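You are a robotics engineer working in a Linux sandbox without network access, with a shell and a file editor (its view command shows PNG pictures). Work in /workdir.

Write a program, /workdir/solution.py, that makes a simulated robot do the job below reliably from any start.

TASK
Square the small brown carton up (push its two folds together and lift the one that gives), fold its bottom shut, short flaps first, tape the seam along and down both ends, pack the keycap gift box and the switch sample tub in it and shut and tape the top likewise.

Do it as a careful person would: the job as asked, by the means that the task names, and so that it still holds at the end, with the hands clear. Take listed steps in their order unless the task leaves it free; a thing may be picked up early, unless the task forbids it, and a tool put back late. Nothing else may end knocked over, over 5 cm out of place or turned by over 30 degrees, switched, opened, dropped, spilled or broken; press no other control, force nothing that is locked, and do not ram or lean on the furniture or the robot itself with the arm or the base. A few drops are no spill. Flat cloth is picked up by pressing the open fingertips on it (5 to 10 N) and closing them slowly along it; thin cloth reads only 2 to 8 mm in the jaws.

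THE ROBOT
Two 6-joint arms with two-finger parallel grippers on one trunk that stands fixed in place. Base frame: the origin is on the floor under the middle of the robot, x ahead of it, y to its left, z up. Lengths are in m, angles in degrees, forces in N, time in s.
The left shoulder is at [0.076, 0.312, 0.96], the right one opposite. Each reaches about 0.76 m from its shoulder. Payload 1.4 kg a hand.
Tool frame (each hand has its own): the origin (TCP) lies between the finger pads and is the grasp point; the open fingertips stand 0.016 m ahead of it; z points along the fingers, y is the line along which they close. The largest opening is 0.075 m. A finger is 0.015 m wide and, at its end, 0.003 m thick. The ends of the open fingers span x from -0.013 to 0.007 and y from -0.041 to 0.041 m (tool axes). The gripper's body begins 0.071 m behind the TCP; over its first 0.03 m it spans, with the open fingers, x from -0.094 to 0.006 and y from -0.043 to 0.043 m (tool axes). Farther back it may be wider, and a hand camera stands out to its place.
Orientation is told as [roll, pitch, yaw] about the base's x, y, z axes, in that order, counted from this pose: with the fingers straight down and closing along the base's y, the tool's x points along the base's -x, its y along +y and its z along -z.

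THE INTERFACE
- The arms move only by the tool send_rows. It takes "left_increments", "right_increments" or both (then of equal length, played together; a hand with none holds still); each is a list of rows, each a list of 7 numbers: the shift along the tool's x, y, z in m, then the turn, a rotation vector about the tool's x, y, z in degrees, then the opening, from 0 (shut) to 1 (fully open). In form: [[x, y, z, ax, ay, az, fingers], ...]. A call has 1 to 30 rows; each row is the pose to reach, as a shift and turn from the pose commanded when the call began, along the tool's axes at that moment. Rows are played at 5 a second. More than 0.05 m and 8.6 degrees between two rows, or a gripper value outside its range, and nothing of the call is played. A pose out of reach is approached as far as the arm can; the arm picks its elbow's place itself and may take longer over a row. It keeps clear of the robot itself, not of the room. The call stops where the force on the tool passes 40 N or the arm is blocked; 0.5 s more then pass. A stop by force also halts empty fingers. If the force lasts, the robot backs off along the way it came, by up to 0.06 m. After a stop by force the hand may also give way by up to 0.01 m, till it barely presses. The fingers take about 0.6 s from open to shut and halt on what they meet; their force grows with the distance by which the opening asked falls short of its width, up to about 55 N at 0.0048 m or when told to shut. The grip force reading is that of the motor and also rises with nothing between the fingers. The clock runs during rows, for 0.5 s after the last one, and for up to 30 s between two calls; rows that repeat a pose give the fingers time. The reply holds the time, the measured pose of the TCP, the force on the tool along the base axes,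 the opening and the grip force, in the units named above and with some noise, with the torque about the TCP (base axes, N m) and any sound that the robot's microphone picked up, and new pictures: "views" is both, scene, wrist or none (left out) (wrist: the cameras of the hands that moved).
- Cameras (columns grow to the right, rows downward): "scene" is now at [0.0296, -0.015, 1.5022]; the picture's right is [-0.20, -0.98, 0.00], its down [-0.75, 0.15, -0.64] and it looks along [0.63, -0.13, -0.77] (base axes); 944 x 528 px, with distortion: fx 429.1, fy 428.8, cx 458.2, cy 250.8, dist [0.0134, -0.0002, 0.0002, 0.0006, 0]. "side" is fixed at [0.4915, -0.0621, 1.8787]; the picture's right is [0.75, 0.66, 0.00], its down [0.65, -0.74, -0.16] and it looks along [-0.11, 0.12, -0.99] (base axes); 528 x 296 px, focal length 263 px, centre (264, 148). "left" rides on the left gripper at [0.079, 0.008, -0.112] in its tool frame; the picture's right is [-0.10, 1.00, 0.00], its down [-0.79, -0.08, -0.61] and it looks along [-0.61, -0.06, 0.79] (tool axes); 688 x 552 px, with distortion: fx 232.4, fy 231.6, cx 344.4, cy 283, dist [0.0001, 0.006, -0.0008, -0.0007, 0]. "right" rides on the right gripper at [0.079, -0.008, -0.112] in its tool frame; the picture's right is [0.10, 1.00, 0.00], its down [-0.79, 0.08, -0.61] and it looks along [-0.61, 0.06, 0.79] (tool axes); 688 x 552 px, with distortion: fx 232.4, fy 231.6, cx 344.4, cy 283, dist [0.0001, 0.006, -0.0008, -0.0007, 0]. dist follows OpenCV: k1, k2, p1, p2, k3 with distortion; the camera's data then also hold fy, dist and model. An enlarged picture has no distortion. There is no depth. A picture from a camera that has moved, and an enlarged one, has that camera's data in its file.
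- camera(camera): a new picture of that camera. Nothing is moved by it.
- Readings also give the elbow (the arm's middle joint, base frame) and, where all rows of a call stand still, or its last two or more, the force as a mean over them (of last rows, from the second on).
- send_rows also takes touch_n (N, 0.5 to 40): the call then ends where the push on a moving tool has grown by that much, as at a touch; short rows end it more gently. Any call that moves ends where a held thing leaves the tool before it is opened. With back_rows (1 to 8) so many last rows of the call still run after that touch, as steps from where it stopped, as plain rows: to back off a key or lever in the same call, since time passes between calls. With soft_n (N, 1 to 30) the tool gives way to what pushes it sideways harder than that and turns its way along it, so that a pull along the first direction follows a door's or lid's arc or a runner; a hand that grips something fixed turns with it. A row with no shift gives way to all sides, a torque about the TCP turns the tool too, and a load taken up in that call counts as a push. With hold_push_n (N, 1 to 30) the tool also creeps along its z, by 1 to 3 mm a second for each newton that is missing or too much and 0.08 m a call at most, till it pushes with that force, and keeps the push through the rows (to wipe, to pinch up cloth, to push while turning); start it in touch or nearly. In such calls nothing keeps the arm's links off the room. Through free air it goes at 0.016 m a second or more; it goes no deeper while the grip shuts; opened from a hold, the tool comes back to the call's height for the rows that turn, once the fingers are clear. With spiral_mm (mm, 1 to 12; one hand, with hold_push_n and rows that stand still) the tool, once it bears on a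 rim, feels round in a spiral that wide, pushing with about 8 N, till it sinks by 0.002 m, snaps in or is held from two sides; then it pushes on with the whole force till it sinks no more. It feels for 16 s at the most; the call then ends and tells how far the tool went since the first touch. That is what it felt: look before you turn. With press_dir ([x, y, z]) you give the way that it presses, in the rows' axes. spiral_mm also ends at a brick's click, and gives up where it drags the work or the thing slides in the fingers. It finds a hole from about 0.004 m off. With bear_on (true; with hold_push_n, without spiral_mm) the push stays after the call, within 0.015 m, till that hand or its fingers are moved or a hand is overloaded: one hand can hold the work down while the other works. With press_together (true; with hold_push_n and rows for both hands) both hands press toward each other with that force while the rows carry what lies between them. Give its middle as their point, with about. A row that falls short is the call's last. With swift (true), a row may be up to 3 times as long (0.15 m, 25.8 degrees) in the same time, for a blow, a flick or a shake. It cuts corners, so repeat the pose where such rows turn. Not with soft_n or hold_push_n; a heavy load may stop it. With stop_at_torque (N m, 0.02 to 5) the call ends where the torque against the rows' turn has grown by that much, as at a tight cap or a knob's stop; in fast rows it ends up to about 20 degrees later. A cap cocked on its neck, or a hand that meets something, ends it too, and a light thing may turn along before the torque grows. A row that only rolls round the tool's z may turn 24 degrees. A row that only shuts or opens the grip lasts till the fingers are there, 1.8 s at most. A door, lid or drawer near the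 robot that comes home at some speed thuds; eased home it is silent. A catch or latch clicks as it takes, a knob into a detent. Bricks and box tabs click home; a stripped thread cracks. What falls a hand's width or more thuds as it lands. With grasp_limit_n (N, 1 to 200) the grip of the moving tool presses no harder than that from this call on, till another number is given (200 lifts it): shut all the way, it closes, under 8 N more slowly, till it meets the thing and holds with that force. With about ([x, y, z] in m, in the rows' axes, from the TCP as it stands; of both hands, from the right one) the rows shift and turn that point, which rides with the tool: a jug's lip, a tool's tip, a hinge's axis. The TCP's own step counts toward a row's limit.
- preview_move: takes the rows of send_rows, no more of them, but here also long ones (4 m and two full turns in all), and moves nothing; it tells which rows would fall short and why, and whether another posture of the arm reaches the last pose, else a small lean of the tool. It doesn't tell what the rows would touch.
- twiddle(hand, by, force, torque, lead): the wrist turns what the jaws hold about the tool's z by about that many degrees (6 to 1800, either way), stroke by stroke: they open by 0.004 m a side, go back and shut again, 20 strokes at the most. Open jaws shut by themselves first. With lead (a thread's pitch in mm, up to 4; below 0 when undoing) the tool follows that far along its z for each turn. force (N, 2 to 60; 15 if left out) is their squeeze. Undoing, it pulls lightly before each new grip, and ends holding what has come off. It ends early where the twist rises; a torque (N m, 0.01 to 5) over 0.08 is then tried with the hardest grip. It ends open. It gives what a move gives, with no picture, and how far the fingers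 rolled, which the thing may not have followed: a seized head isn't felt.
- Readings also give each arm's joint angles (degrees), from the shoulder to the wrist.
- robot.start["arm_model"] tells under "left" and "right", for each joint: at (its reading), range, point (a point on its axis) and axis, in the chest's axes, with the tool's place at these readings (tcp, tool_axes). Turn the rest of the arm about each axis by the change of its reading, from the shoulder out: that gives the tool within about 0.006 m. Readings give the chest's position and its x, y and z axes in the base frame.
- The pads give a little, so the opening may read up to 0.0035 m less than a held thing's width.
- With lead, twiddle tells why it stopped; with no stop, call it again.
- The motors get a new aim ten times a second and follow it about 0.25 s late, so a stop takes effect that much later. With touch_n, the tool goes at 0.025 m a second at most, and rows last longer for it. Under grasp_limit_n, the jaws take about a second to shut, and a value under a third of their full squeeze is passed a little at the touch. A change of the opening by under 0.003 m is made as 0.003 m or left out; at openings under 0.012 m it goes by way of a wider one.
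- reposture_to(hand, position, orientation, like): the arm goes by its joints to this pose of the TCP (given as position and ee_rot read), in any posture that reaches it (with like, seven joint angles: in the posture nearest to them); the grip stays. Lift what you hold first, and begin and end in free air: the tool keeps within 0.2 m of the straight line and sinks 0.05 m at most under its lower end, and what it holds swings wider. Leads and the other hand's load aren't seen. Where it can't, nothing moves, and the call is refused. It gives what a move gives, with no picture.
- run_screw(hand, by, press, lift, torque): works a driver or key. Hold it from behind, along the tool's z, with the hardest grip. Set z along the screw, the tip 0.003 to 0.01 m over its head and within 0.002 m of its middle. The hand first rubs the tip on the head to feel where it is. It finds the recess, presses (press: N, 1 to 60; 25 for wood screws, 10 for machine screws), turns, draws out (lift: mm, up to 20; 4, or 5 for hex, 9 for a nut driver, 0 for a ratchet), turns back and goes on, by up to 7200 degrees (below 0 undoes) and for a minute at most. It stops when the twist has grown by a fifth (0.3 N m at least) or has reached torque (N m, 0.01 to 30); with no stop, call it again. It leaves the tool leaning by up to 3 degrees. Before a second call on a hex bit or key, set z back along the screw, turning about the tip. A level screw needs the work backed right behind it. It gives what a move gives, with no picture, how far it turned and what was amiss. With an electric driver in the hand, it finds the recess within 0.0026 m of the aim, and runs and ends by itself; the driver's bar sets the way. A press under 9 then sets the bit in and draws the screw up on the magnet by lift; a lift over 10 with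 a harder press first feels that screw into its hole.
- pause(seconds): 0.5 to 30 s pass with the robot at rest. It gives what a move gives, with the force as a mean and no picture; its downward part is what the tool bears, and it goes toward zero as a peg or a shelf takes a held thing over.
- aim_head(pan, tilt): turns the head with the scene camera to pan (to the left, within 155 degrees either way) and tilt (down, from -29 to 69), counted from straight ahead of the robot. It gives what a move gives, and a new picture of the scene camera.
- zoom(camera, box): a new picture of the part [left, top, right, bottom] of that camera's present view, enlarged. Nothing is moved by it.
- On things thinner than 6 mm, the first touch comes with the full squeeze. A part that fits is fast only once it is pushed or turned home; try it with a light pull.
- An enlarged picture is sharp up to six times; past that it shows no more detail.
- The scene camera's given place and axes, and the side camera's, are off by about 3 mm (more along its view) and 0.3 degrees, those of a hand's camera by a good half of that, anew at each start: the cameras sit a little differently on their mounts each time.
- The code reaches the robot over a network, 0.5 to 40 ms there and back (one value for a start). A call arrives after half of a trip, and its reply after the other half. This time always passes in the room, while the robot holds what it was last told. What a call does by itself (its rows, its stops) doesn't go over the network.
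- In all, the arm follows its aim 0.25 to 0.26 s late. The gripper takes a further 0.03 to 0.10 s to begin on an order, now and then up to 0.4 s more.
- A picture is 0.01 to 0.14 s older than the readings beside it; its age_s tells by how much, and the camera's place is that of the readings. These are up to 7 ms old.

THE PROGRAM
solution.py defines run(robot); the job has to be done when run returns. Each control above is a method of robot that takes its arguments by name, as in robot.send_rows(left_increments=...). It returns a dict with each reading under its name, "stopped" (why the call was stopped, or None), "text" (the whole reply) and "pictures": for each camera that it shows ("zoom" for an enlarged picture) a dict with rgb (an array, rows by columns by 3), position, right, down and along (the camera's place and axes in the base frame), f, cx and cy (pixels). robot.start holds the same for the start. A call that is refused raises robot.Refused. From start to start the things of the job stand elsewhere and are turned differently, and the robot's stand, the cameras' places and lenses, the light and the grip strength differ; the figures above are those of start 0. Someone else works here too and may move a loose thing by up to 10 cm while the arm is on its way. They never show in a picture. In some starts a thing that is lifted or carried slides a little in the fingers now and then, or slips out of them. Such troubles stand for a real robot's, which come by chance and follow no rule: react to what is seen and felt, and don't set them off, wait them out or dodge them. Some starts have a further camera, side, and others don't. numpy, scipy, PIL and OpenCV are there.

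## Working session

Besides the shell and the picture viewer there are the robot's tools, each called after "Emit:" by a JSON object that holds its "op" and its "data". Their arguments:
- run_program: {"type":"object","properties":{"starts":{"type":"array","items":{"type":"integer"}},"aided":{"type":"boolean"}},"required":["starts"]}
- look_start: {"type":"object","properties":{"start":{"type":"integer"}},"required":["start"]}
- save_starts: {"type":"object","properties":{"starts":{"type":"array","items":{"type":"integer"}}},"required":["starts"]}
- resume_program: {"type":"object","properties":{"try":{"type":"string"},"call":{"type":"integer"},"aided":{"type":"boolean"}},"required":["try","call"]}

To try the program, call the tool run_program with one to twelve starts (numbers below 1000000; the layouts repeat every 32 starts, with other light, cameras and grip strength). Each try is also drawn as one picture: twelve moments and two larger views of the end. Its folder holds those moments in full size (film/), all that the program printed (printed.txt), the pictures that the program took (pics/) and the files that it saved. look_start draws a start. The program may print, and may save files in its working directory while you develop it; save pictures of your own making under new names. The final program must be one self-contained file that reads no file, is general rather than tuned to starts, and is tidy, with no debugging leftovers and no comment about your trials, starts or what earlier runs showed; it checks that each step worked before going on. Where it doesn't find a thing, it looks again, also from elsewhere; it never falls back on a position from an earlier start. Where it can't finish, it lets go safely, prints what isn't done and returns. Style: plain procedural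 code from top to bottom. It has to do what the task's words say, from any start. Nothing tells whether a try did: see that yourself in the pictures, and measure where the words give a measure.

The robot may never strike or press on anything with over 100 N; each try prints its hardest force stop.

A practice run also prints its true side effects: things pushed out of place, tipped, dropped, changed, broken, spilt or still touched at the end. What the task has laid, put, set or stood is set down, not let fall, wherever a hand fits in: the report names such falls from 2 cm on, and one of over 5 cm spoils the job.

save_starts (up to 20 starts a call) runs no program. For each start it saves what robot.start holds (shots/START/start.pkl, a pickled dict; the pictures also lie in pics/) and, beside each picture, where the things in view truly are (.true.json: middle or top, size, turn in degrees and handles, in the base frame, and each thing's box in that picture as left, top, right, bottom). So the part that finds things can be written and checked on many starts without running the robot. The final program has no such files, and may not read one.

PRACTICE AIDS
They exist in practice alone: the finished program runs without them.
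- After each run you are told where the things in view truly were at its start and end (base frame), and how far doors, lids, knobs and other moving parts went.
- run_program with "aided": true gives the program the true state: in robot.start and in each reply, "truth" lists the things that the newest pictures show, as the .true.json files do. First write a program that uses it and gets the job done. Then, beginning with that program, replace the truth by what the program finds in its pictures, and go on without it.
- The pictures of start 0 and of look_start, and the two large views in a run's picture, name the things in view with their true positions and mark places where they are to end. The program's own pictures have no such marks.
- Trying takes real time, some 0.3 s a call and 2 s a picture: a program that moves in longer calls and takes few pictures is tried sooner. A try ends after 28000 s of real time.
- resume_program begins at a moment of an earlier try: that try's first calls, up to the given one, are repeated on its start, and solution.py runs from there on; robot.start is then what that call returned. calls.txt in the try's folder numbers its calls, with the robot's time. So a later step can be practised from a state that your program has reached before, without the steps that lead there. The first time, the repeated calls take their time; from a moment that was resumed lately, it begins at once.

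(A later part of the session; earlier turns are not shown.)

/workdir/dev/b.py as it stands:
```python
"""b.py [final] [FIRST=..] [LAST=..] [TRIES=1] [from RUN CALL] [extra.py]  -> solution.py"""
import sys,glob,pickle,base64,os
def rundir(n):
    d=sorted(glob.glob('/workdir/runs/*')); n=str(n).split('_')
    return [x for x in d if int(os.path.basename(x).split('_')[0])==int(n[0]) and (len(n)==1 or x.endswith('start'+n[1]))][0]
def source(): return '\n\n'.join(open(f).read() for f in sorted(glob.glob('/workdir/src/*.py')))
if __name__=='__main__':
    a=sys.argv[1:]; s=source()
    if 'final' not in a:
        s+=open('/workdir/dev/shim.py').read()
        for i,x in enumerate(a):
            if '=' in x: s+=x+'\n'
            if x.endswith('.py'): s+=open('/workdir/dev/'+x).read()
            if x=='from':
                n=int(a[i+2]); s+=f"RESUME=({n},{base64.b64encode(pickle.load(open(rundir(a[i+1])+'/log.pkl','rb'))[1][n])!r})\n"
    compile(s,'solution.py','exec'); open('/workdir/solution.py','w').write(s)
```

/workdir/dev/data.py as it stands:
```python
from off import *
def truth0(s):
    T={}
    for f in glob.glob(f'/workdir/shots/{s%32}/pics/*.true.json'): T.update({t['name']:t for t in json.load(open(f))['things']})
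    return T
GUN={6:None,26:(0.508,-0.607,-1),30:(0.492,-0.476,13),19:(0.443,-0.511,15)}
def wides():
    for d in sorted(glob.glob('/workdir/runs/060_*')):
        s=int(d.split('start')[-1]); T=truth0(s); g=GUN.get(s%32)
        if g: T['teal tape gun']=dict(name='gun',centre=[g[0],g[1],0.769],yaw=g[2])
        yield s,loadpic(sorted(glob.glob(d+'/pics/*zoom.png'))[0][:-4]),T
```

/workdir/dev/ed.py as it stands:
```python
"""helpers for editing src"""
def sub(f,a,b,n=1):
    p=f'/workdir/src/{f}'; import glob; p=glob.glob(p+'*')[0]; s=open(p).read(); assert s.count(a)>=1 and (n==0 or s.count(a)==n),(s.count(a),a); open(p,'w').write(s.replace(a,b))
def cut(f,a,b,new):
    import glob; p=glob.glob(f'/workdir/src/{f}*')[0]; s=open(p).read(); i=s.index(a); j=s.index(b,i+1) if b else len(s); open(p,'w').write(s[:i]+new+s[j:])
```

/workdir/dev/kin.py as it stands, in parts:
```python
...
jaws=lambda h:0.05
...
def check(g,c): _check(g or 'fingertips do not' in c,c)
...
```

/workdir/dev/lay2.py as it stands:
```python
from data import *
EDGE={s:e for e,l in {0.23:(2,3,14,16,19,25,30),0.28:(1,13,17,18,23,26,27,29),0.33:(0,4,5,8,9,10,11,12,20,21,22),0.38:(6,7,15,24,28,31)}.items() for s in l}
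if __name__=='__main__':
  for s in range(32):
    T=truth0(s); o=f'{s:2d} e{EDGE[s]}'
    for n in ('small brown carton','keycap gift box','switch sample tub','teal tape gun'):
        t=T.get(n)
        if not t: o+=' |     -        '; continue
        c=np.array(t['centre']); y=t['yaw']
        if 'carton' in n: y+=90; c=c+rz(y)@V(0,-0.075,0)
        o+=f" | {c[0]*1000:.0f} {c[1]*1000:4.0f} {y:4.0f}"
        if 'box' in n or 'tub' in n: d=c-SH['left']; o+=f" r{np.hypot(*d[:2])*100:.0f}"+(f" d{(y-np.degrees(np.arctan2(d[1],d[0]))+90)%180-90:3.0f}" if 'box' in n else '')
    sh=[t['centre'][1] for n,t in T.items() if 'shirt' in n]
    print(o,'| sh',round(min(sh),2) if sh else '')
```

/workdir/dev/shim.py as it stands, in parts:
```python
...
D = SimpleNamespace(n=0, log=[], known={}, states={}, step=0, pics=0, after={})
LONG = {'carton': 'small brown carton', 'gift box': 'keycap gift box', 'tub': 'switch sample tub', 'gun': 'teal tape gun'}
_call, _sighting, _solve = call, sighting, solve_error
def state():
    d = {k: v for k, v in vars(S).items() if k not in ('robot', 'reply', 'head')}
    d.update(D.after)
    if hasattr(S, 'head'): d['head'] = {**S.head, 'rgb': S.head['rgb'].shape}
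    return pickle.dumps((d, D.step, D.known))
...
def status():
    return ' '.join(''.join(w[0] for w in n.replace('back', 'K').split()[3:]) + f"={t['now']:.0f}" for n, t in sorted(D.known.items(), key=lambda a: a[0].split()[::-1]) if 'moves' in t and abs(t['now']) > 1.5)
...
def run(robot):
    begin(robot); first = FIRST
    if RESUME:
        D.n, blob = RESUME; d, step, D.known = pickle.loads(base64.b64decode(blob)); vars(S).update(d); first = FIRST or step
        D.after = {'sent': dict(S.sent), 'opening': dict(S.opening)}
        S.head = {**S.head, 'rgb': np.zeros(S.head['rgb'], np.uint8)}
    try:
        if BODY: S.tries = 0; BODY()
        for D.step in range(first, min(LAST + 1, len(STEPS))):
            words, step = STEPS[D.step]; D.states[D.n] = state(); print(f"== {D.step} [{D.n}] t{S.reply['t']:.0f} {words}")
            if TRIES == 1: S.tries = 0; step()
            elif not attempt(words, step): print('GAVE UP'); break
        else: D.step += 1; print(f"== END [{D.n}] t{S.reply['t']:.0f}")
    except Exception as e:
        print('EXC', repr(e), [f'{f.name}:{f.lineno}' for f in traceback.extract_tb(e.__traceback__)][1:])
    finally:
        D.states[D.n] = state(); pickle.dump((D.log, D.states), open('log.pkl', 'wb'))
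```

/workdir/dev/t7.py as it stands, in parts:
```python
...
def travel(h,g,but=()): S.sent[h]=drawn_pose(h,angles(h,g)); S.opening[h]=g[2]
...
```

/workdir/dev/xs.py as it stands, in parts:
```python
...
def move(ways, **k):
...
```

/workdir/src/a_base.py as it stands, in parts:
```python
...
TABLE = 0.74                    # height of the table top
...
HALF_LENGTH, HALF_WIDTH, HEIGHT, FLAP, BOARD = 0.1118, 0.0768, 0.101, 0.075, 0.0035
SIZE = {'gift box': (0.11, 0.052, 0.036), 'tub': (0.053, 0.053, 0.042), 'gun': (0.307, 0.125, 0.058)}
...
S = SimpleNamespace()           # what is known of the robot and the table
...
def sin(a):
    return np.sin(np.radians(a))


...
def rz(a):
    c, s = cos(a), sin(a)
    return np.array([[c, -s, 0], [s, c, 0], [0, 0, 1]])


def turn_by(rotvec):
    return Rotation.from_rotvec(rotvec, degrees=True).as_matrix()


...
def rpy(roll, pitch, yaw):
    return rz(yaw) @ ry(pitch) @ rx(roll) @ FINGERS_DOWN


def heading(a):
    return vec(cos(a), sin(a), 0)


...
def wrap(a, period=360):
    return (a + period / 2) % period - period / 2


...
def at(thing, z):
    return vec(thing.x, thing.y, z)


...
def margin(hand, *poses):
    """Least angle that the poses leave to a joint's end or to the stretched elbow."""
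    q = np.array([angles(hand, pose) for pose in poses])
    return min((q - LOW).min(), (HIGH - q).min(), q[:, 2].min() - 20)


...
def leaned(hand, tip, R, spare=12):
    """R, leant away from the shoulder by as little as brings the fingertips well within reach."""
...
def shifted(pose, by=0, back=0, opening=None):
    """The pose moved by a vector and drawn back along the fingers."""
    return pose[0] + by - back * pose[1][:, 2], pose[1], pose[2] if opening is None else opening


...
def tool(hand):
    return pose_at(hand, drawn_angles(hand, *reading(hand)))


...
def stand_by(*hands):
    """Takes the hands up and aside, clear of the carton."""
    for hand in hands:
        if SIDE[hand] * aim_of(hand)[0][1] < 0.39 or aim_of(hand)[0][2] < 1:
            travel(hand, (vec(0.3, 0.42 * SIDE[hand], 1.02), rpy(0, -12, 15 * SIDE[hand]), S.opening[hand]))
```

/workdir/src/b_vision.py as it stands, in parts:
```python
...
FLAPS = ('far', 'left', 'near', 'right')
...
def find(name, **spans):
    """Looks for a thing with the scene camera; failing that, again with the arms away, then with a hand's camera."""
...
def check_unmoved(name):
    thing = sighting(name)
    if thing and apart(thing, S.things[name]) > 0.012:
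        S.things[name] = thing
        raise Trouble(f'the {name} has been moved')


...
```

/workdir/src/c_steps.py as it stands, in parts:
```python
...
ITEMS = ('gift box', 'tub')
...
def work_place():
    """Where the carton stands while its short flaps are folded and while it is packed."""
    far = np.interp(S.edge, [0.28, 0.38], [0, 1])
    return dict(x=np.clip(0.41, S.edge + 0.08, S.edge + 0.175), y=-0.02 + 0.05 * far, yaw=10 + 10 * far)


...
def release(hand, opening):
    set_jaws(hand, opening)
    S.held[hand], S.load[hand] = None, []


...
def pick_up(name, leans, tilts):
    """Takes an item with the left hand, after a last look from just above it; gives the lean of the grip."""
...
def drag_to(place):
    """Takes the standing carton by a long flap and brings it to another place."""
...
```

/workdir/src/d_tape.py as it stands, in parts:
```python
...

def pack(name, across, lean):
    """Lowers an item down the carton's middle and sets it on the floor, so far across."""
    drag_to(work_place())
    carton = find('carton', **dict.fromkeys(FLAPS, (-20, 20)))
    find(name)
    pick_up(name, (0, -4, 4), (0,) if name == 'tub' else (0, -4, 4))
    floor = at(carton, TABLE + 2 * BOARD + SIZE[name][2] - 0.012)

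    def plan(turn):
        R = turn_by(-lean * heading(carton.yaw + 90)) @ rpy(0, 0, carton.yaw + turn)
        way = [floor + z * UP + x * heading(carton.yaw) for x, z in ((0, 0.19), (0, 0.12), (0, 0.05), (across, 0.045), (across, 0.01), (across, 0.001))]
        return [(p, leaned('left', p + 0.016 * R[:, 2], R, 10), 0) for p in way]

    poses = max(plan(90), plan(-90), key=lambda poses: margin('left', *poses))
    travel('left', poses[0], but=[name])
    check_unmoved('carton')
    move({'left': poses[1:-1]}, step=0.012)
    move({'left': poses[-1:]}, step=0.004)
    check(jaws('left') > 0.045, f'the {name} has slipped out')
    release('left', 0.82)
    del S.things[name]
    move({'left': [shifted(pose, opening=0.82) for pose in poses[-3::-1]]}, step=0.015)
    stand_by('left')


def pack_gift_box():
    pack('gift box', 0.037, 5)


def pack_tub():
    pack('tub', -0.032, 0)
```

Emit:
{"op": "resume_program", "data": {"try": "075_start18", "call": 308, "aided": true}}

```text
start 18: the program ran to its end; ended at 644 s after 3 calls; force stops 0; side effects: parcel gift box is still touched; parcel switch tub is still touched; parcel carton back top is still touched; picture: runs/078_start18/film.png
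truly, at the start (base frame, m): small brown carton middle [0.476, -0.118, 0.742], turned -89.0 degrees; keycap gift box middle [0.51, 0.196, 0.758], turned -162.0 degrees; small brown carton inside top [0.431, -0.119, 0.818], turned -89.0 degrees; switch sample tub middle [0.338, 0.175, 0.761], turned 173.0 degrees; small brown carton front bottom flap middle [0.387, -0.119, 0.742], turned to 0.0 degrees (shut 90.0, open 0.0); small brown carton left bottom flap middle [0.39, -0.084, 0.748], turned to 0.0 degrees (shut 90.0, open 0.0); small brown carton back bottom flap middle [0.389, -0.269, 0.751], turned to 0.0 degrees (shut 90.0, open 0.0); small brown carton left wall middle [0.475, -0.083, 0.748], turned to 2.0 degrees (shut 90.0, open 0.0); small brown carton back wall middle [0.478, -0.268, 0.751], turned to 178.0 degrees (shut 90.0, open 0.0); small brown carton left top flap middle [0.56, -0.082, 0.748], turned to 0.0 degrees (shut 90.0, open 0.0); small brown carton front top flap middle [0.565, -0.117, 0.742], turned to 0.0 degrees (shut 90.0, open 0.0); small brown carton back top flap middle [0.567, -0.267, 0.751], turned to 0.0 degrees (shut 90.0, open 0.0); folded green t-shirt middle [0.436, 0.514, 0.77], turned -89.0 degrees; folded green t-shirt middle [0.433, 0.505, 0.75], turned -91.0 degrees; macro pad leaflet middle [0.721, -0.2, 0.873], turned 90.0 degrees; teal tape gun middle [0.554, -0.506, 0.769], turned 3.0 degrees
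truly, at the end (base frame, m): small brown carton middle [0.482, 0.004, 0.792], turned -79.0 degrees; keycap gift box middle [0.436, -0.009, 0.765], turned 101.0 degrees; small brown carton inside top [0.407, -0.01, 0.748], turned -79.0 degrees; switch sample tub middle [0.385, -0.02, 0.788], turned 97.0 degrees; small brown carton back wall middle [0.333, -0.031, 0.792], turned to 92.3 degrees (shut 90.0, open 0.0); small brown carton back bottom flap middle [0.37, -0.024, 0.742], turned to 90.3 degrees (shut 90.0, open 0.0); small brown carton front bottom flap middle [0.445, -0.003, 0.742], turned to 90.3 degrees (shut 90.0, open 0.0); small brown carton left bottom flap middle [0.394, 0.059, 0.746], turned to 89.9 degrees (shut 90.0, open 0.0); small brown carton right bottom flap middle [0.42, -0.086, 0.746], turned to 89.9 degrees (shut 90.0, open 0.0); small brown carton back top flap middle [0.331, -0.032, 0.881], turned to -2.8 degrees (shut 90.0, open 0.0); small brown carton left wall middle [0.385, 0.096, 0.792], turned to 87.7 degrees (shut 90.0, open 0.0); small brown carton right wall middle [0.429, -0.123, 0.792], turned to 87.7 degrees (shut 90.0, open 0.0); small brown carton front top flap middle [0.483, 0.005, 0.881], turned to -1.9 degrees (shut 90.0, open 0.0); small brown carton left top flap middle [0.385, 0.096, 0.877], turned to -0.0 degrees (shut 90.0, open 0.0); small brown carton right top flap middle [0.429, -0.123, 0.877], turned to 0.0 degrees (shut 90.0, open 0.0); teal tape gun middle [0.449, -0.531, 0.769], turned 34.0 degrees
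truly, parts that move: small brown carton front bottom flap turns from 90 (shut) to 0 (open) degrees: 0 at the start, 0 to 90.4 on the way, 90.3 at the end; small brown carton left bottom flap turns from 90 (shut) to 0 (open) degrees: 0 at the start, 0 to 95.1 on the way, 89.9 at the end; small brown carton back bottom flap turns from 90 (shut) to 0 (open) degrees: 0 at the start, 0 to 90.4 on the way, 90.3 at the end; small brown carton left wall turns from 90 (shut) to 0 (open) degrees: 2 at the start, 2 to 87.7 on the way, 87.7 at the end; small brown carton back wall turns from 90 (shut) to 0 (open) degrees: 178 at the start, 92.3 to 178 on the way, 92.3 at the end; small brown carton left top flap turns from 90 (shut) to 0 (open) degrees: 0 at the start, 0 to 0 on the way, -0 at the end; small brown carton front top flap turns from 90 (shut) to 0 (open) degrees: 0 at the start, -17.7 to 0.7 on the way, -1.9 at the end; small brown carton back top flap turns from 90 (shut) to 0 (open) degrees: 0 at the start, -2.9 to 1.2 on the way, -2.8 at the end
[308]  l tip=382,-20,778 d=1,3,16 F=-1,0,21 o=51.4
[308]  r tip=305,-422,1005 d=1,-2,1 F=0,0,-0 o=0.0
[  0.6285   0.0519 -78.6728] [-0.1964  0.9805  0.0071] [0.385, -0.02, 0.788] [0.436, -0.009, 0.765]  T 406,-8,792 y11 t90 Kbf=90 fbf=90 lbf=90 rbf=90 Ktf=-3 ftf=-2 Kw=92 lw=88 rw=88
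EXC Trouble('enough') ['BODY:1681']
```

```bash
cd /workdir/dev && python3 - <<'E'
from ed import *
cut('d',"def pack(name","def pack_gift_box",'''def pack(name, across, lean):
    """Sets an item on the carton's floor, so far from its middle; the hand leans to pass between the flaps."""
    drag_to(work_place())
    carton = find('carton', **dict.fromkeys(FLAPS, (-20, 20)))
    find(name)
    pick_up(name, (0, -4, 4), (0,) if name == 'tub' else (0, -4, 4))
    place = at(carton, TABLE + 2 * BOARD + SIZE[name][2] - 0.012 + 0.026 * abs(sin(lean))) + across * heading(carton.yaw)

    def plan(turn):
        R = turn_by(-lean * heading(carton.yaw + 90)) @ rpy(0, 0, carton.yaw + turn)
        return [(place - back * R[:, 2], leaned('left', place + (0.016 - back) * R[:, 2], R, 10), 0) for back in (0.19, 0.12, 0.06, 0.01, 0)]

    poses = max(plan(90), plan(-90), key=lambda poses: margin('left', *poses))
    travel('left', poses[0], but=[name])
    check_unmoved('carton')
    move({'left': poses[1:-1]}, step=0.012)
    move({'left': poses[-1:]}, step=0.004)
    check(jaws('left') > 0.045, f'the {name} has slipped out')
    check(tool('left')[0][2] < place[2] + 0.01, f'the {name} does not go down')
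    release('left', 0.82)
    del S.things[name]
    move({'left': [shifted(pose, opening=0.82) for pose in poses[-3::-1]]}, step=0.015)
    stand_by('left')


''')
sub('d',"pack('gift box', 0.037, 5)","pack('gift box', 0.035, 12)")
sub('d',"pack('tub', -0.032, 0)","pack('tub', -0.028, -3)")
E
python3 - <<'E'
s=open('/workdir/dev/shim.py').read()
s=s.replace("_call, _sighting, _solve = call, sighting, solve_error","""_call, _sighting, _solve = call, sighting, solve_error
_print, QUIET, _logf = print, False, open('log.txt', 'w')
def print(*a, **k):
    _print(*a, file=_logf, flush=True); t = ' '.join(map(str, a))
    if not QUIET or t.startswith(('While', 'EXC', 'GAVE', 'Not done', '== END', '!')) or '>>' in t: _print(f'({D.step}:{D.n}) ' * QUIET + t)""")
s=s.replace("        else: D.step += 1; print(","""            if D.step in (10, 11, 12) and all(LONG[n] in D.known for n in LONG):
                t = D.known[LONG['carton']]; Y = rz(t['yaw'] + 90); c = np.array(t['centre']) - 0.0768 * Y[:, 0]
                if D.step == 12: print('! in carton', *(f"{n} {(1000 * Y.T @ (np.array(D.known[LONG[n]]['centre']) - c)).round()} y{wrap(D.known[LONG[n]]['yaw'] - t['yaw'], 180):.0f} n{D.known[LONG[n]]['n']}" for n in ITEMS), status())
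        else: D.step += 1; print(""")
open('/workdir/dev/shim.py','w').write(s)
E
python3 kin.py 3 18 0 7; python3 b.py QUIET=1
```

```text
3 0.23 t668 3:rooml1b29/45@stand_up=-22 7:arms@fold_pair=-3 14:arms@fold_pair=-3
18 0.28 t702 7:arms@fold_pair=-3 14:arms@fold_pair=-3
0 0.33 t704 7:arms@fold_pair=-3 14:arms@fold_pair=-3
7 0.38 t708 7:arms@fold_pair=-3 14:reachl@break_crease=-2 14:arms@fold_pair=-3
```

```bash
cd /workdir && ls && wc -l src/*.py solution.py && ls runs | tail -5
```

```text
__pycache__
dev
pics
runs
shots
solution.py
src
start0
tmp
   384 src/a_base.py
   387 src/b_vision.py
   491 src/c_steps.py
   268 src/d_tape.py
    70 src/e_run.py
  1683 solution.py
  3283 total
074_start18
075_start18
076_start18
077_start18
078_start18
```

Emit:
{"op": "run_program", "data": {"starts": [3,0,7,1], "aided": true}}

```text
start 3: the program ran to its end; ended at 195 s after 99 calls; force stops 0; side effects: none; picture: runs/079_start3/film.png
truly, at the start (base frame, m): small brown carton middle [0.407, -0.033, 0.742], turned -95.0 degrees; keycap gift box middle [0.382, 0.204, 0.758], turned -169.0 degrees; small brown carton inside top [0.363, -0.029, 0.818], turned -95.0 degrees; switch sample tub middle [0.513, 0.301, 0.761], turned 41.0 degrees; folded green t-shirt middle [0.386, 0.564, 0.77], turned -89.0 degrees; folded green t-shirt middle [0.383, 0.555, 0.75], turned -91.0 degrees; teal tape gun middle [0.473, -0.458, 0.769], turned -2.0 degrees; small brown carton right bottom flap middle [0.306, -0.21, 0.744], turned to -0.0 degrees (shut 90.0, open 0.0); small brown carton right wall middle [0.391, -0.218, 0.744], turned to 2.0 degrees (shut 90.0, open 0.0); small brown carton back bottom flap middle [0.306, -0.175, 0.751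], turned to 0.0 degrees (shut 90.0, open 0.0); small brown carton back wall middle [0.394, -0.183, 0.751], turned to 178.0 degrees (shut 90.0, open 0.0); small brown carton back top flap middle [0.483, -0.19, 0.751], turned to 0.0 degrees (shut 90.0, open 0.0)
truly, at the end (base frame, m): small brown carton middle [0.411, 0.079, 0.742], turned -136.0 degrees; keycap gift box middle [0.337, 0.265, 0.758], turned -179.0 degrees; small brown carton inside top [0.38, 0.111, 0.818], turned -136.0 degrees; switch sample tub middle [0.513, 0.301, 0.761], turned 41.0 degrees; folded green t-shirt middle [0.386, 0.564, 0.77], turned -89.0 degrees; folded green t-shirt middle [0.383, 0.555, 0.75], turned -91.0 degrees; teal tape gun middle [0.473, -0.458, 0.769], turned -2.0 degrees
truly, parts that move: small brown carton right bottom flap turns from 90 (shut) to 0 (open) degrees: -0 at the start, -0 to -0 on the way, -0 at the end; small brown carton right wall turns from 90 (shut) to 0 (open) degrees: 2 at the start, 2 to 91.1 on the way, 88.7 at the end; small brown carton back bottom flap turns from 90 (shut) to 0 (open) degrees: 0 at the start, -11.8 to 0 on the way, -0.4 at the end; small brown carton back wall turns from 90 (shut) to 0 (open) degrees: 178 at the start, 45 to 178 on the way, 88.9 at the end; small brown carton back top flap turns from 90 (shut) to 0 (open) degrees: 0 at the start, 0 to 0 on the way, 0 at the end; small brown carton left wall turns from 90 (shut) to 0 (open) degrees: 2 at the start, 2 to 135 on the way, 91.1 at the end; small brown carton left bottom flap turns from 90 (shut) to 0 (open) degrees: 0 at the start, 0 to 0 on the way, 0 at the end; small brown carton front bottom flap turns from 90 (shut) to 0 (open) degrees: 0 at the start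, 0 to 0.8 on the way, 0.8 at the end
(3:86) While standing the carton bottom up: the left hand has no hold of the flap.
(3:90) While taking the right hand away: the right hand cannot reach.
(3:94) While standing the carton bottom up: the left hand cannot reach.
(3:95) While taking the left hand away: the left hand cannot reach.
(3:96) While taking the right hand away: the right hand cannot reach.
(3:97) While standing the carton bottom up: the left hand cannot reach.
(3:98) While taking the left hand away: the left hand cannot reach.
(3:99) While taking the right hand away: the right hand cannot reach.
(3:99) GAVE UP

start 0: the program ran to its end; ended at 892 s after 430 calls; force stops 0; side effects: none; picture: runs/079_start0/film.png
truly, at the start (base frame, m): small brown carton middle [0.525, -0.057, 0.742], turned -105.0 degrees; keycap gift box middle [0.503, 0.188, 0.758], turned -30.0 degrees; small brown carton inside top [0.482, -0.045, 0.818], turned -105.0 degrees; switch sample tub middle [0.381, 0.189, 0.761], turned 99.0 degrees; folded green t-shirt middle [0.486, 0.564, 0.77], turned -89.0 degrees; folded green t-shirt middle [0.483, 0.555, 0.75], turned -91.0 degrees; teal tape gun middle [0.527, -0.454, 0.769], turned 11.0 degrees; small brown carton right bottom flap middle [0.394, -0.213, 0.744], turned to -0.0 degrees (shut 90.0, open 0.0); small brown carton back bottom flap middle [0.399, -0.178, 0.751], turned to 0.0 degrees (shut 90.0, open 0.0); small brown carton back wall middle [0.485, -0.202, 0.751], turned to 178.0 degrees (shut 90.0, open 0.0); small brown carton right top flap middle [0.558, -0.258, 0.744], turned to -0.0 degrees (shut 90.0, open 0.0)
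truly, at the end (base frame, m): small brown carton middle [0.484, -0.046, 0.792], turned -37.0 degrees; keycap gift box middle [0.462, -0.071, 0.765], turned -34.0 degrees; small brown carton inside top [0.437, -0.107, 0.748], turned -37.0 degrees; switch sample tub middle [0.426, -0.129, 0.765], turned -103.0 degrees; folded green t-shirt middle [0.486, 0.564, 0.77], turned -89.0 degrees; small brown carton back wall middle [0.396, -0.171, 0.792], turned to 92.6 degrees (shut 90.0, open 0.0); small brown carton back top flap middle [0.419, -0.141, 0.843], turned to 90.3 degrees (shut 90.0, open 0.0); folded green t-shirt middle [0.483, 0.555, 0.75], turned -91.0 degrees; teal tape gun middle [0.523, -0.453, 0.769], turned 11.0 degrees; small brown carton right top flap middle [0.498, -0.155, 0.839], turned to 90.5 degrees (shut 90.0, open 0.0); small brown carton right wall middle [0.529, -0.177, 0.792], turned to 87.4 degrees (shut 90.0, open 0.0); small brown carton left top flap middle [0.382, -0.063, 0.838], turned to 91.8 degrees (shut 90.0, open 0.0); small brown carton back bottom flap middle [0.419, -0.141, 0.742], turned to 90.0 degrees (shut 90.0, open 0.0); small brown carton front top flap middle [0.461, -0.076, 0.843], turned to 90.3 degrees (shut 90.0, open 0.0); small brown carton left wall middle [0.351, -0.041, 0.792], turned to 87.4 degrees (shut 90.0, open 0.0)
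truly, parts that move: small brown carton right bottom flap turns from 90 (shut) to 0 (open) degrees: -0 at the start, -0 to 151 on the way, 89.8 at the end; small brown carton back bottom flap turns from 90 (shut) to 0 (open) degrees: 0 at the start, -10.9 to 90.4 on the way, 90 at the end; small brown carton back wall turns from 90 (shut) to 0 (open) degrees: 178 at the start, 45 to 178 on the way, 92.6 at the end; small brown carton right top flap turns from 90 (shut) to 0 (open) degrees: -0 at the start, -0 to 150.1 on the way, 90.5 at the end; small brown carton left bottom flap turns from 90 (shut) to 0 (open) degrees: 0 at the start, 0 to 152.6 on the way, 89.7 at the end; small brown carton front bottom flap turns from 90 (shut) to 0 (open) degrees: 0 at the start, -1.6 to 90.4 on the way, 90 at the end; small brown carton left wall turns from 90 (shut) to 0 (open) degrees: 2 at the start, 2 to 135 on the way, 87.4 at the end; small brown carton left top flap turns from 90 (shut) to 0 (open) degrees: 0 at the start, 0 to 152.1 on the way, 91.8 at the end
(12:331) ! in carton gift box [ 43.   3. -27.] y3 n331 tub [-24.  -4. -27.] y-66 n331 Kbf=90 fbf=90 lbf=90 rbf=90 ltf=92 rtf=91 Kw=93 lw=87 rw=87
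(16:430) == END [430] t892

start 7: the program ran to its end; ended at 955 s after 469 calls; force stops 0; side effects: none; picture: runs/079_start7/film.png
truly, at the start (base frame, m): small brown carton middle [0.534, -0.09, 0.742], turned -104.0 degrees; keycap gift box middle [0.633, 0.107, 0.758], turned 120.0 degrees; small brown carton inside top [0.491, -0.079, 0.818], turned -104.0 degrees; switch sample tub middle [0.523, 0.134, 0.761], turned -35.0 degrees; small brown carton right bottom flap middle [0.406, -0.248, 0.744], turned to -0.0 degrees (shut 90.0, open 0.0); folded green t-shirt middle [0.536, 0.514, 0.77], turned -89.0 degrees; small brown carton back bottom flap middle [0.411, -0.213, 0.751], turned to 0.0 degrees (shut 90.0, open 0.0); folded green t-shirt middle [0.533, 0.505, 0.75], turned -91.0 degrees; small brown carton back wall middle [0.497, -0.235, 0.751], turned to 178.0 degrees (shut 90.0, open 0.0); teal tape gun middle [0.649, -0.515, 0.769], turned 4.0 degrees; small brown carton right top flap middle [0.571, -0.29, 0.744], turned to -0.0 degrees (shut 90.0, open 0.0); small brown carton back top flap middle [0.583, -0.257, 0.751], turned to 0.0 degrees (shut 90.0, open 0.0)
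truly, at the end (base frame, m): small brown carton middle [0.534, -0.052, 0.792], turned -37.0 degrees; keycap gift box middle [0.515, -0.077, 0.765], turned 143.0 degrees; small brown carton inside top [0.488, -0.114, 0.748], turned -37.0 degrees; switch sample tub middle [0.479, -0.138, 0.765], turned -101.0 degrees; folded green t-shirt middle [0.536, 0.514, 0.77], turned -89.0 degrees; small brown carton back wall middle [0.447, -0.179, 0.792], turned to 92.6 degrees (shut 90.0, open 0.0); small brown carton back top flap middle [0.47, -0.148, 0.843], turned to 90.3 degrees (shut 90.0, open 0.0); folded green t-shirt middle [0.533, 0.505, 0.75], turned -91.0 degrees; small brown carton right top flap middle [0.548, -0.161, 0.838], turned to 91.8 degrees (shut 90.0, open 0.0); small brown carton left top flap middle [0.432, -0.07, 0.837], turned to 92.6 degrees (shut 90.0, open 0.0); small brown carton back bottom flap middle [0.47, -0.148, 0.742], turned to 90.0 degrees (shut 90.0, open 0.0); small brown carton right wall middle [0.58, -0.183, 0.792], turned to 87.4 degrees (shut 90.0, open 0.0); small brown carton front top flap middle [0.511, -0.083, 0.843], turned to 90.4 degrees (shut 90.0, open 0.0)
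truly, parts that move: small brown carton right bottom flap turns from 90 (shut) to 0 (open) degrees: -0 at the start, -0 to 154.6 on the way, 89.9 at the end; small brown carton back bottom flap turns from 90 (shut) to 0 (open) degrees: 0 at the start, -11.4 to 90.4 on the way, 90 at the end; small brown carton back wall turns from 90 (shut) to 0 (open) degrees: 178 at the start, 45 to 178 on the way, 92.6 at the end; small brown carton right top flap turns from 90 (shut) to 0 (open) degrees: -0 at the start, -1.2 to 152 on the way, 91.8 at the end; small brown carton back top flap turns from 90 (shut) to 0 (open) degrees: 0 at the start, -4.4 to 90.4 on the way, 90.3 at the end; small brown carton left bottom flap turns from 90 (shut) to 0 (open) degrees: 0 at the start, 0 to 154.9 on the way, 89.7 at the end; small brown carton front bottom flap turns from 90 (shut) to 0 (open) degrees: 0 at the start, -2.5 to 90.4 on the way, 90 at the end; small brown carton left wall turns from 90 (shut) to 0 (open) degrees: 2 at the start, 2 to 135 on the way, 87.4 at the end
(1:44) While making room: the left hand cannot reach.
(1:46) While taking the left hand away: the left hand cannot reach.
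(1:47) While taking the right hand away: the right hand cannot reach.
(11:327) While packing the tub: the left hand cannot reach.
(11:329) While taking the left hand away: the left hand cannot reach.
(11:329) While taking the right hand away: the right hand cannot reach.
(12:366) ! in carton gift box [ 45.   0. -27.] y0 n366 tub [-25.  -7. -27.] y-65 n366 Kbf=90 fbf=90 lbf=90 rbf=90 ltf=93 rtf=92 Kw=93 lw=87 rw=87
(16:469) == END [469] t955

start 1: the program ran to its end; ended at 944 s after 451 calls; force stops 0; side effects: none; picture: runs/079_start1/film.png
truly, at the start (base frame, m): small brown carton middle [0.412, -0.117, 0.742], turned -70.0 degrees; keycap gift box middle [0.54, 0.085, 0.758], turned 14.0 degrees; small brown carton inside top [0.37, -0.132, 0.818], turned -70.0 degrees; switch sample tub middle [0.39, 0.071, 0.761], turned -151.0 degrees; folded green t-shirt middle [0.436, 0.514, 0.77], turned -89.0 degrees; folded green t-shirt middle [0.433, 0.505, 0.75], turned -91.0 degrees; small brown carton left bottom flap middle [0.32, -0.112, 0.748], turned to 0.0 degrees (shut 90.0, open 0.0); small brown carton front bottom flap middle [0.329, -0.146, 0.742], turned to 0.0 degrees (shut 90.0, open 0.0); small brown carton left wall middle [0.4, -0.084, 0.748], turned to 2.0 degrees (shut 90.0, open 0.0); small brown carton back bottom flap middle [0.379, -0.288, 0.751], turned to 0.0 degrees (shut 90.0, open 0.0); small brown carton back wall middle [0.463, -0.258, 0.751], turned to 178.0 degrees (shut 90.0, open 0.0); small brown carton left top flap middle [0.48, -0.055, 0.748], turned to 0.0 degrees (shut 90.0, open 0.0); small brown carton front top flap middle [0.496, -0.087, 0.742], turned to 0.0 degrees (shut 90.0,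 open 0.0); small brown carton back top flap middle [0.546, -0.228, 0.751], turned to 0.0 degrees (shut 90.0, open 0.0); mould leaflet middle [0.721, 0.36, 0.873], turned 90.0 degrees; green t-shirt middle [0.504, 0.85, 0.742], its own corners (two of the hem, then the upper outer ends) [[0.322, 0.715, 0.742], [0.322, 0.984, 0.745], [0.592, 1.059, 0.743], [0.592, 0.641, 0.743]], the middle of its top edge [0.665, 0.85, 0.742], 100% lying open
truly, at the end (base frame, m): small brown carton middle [0.496, -0.075, 0.792], turned -44.0 degrees; keycap gift box middle [0.475, -0.101, 0.765], turned -42.0 degrees; small brown carton inside top [0.443, -0.13, 0.748], turned -44.0 degrees; switch sample tub middle [0.428, -0.153, 0.765], turned 164.0 degrees; folded green t-shirt middle [0.436, 0.514, 0.77], turned -89.0 degrees; folded green t-shirt middle [0.433, 0.505, 0.75], turned -91.0 degrees; small brown carton back top flap middle [0.42, -0.162, 0.843], turned to 90.3 degrees (shut 90.0, open 0.0); small brown carton back wall middle [0.394, -0.19, 0.792], turned to 92.5 degrees (shut 90.0, open 0.0); small brown carton right top flap middle [0.497, -0.185, 0.838], turned to 91.6 degrees (shut 90.0, open 0.0); teal tape gun middle [0.53, -0.523, 0.769], turned 7.0 degrees; small brown carton right wall middle [0.525, -0.211, 0.792], turned to 87.5 degrees (shut 90.0, open 0.0); small brown carton left top flap middle [0.393, -0.08, 0.837], turned to 93.1 degrees (shut 90.0, open 0.0); small brown carton back bottom flap middle [0.42, -0.162, 0.742], turned to 90.0 degrees (shut 90.0, open 0.0); small brown carton front top flap middle [0.47, -0.103, 0.843], turned to 90.4 degrees (shut 90.0, open 0.0); small brown carton left wall middle [0.365, -0.054, 0.792], turned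 to 87.5 degrees (shut 90.0, open 0.0); small brown carton left bottom flap middle [0.393, -0.08, 0.745], turned to 89.7 degrees (shut 90.0, open 0.0)
truly, parts that move: small brown carton left bottom flap turns from 90 (shut) to 0 (open) degrees: 0 at the start, 0 to 155.3 on the way, 89.7 at the end; small brown carton front bottom flap turns from 90 (shut) to 0 (open) degrees: 0 at the start, -2.1 to 90.4 on the way, 90 at the end; small brown carton left wall turns from 90 (shut) to 0 (open) degrees: 2 at the start, 2 to 135 on the way, 87.5 at the end; small brown carton back bottom flap turns from 90 (shut) to 0 (open) degrees: 0 at the start, -12.3 to 90.4 on the way, 90 at the end; small brown carton back wall turns from 90 (shut) to 0 (open) degrees: 178 at the start, 45 to 178 on the way, 92.5 at the end; small brown carton left top flap turns from 90 (shut) to 0 (open) degrees: 0 at the start, 0 to 154.2 on the way, 93.1 at the end; small brown carton front top flap turns from 90 (shut) to 0 (open) degrees: 0 at the start, -8.4 to 90.4 on the way, 90.4 at the end; small brown carton back top flap turns from 90 (shut) to 0 (open) degrees: 0 at the start, -4.7 to 90.4 on the way, 90.3 at the end
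(12:352) ! in carton gift box [ 43.  -2. -27.] y2 n352 tub [-26.  -5. -27.] y28 n352 Kbf=90 fbf=90 lbf=90 rbf=90 ltf=93 rtf=92 Kw=92 lw=88 rw=88
(16:451) == END [451] t944
```

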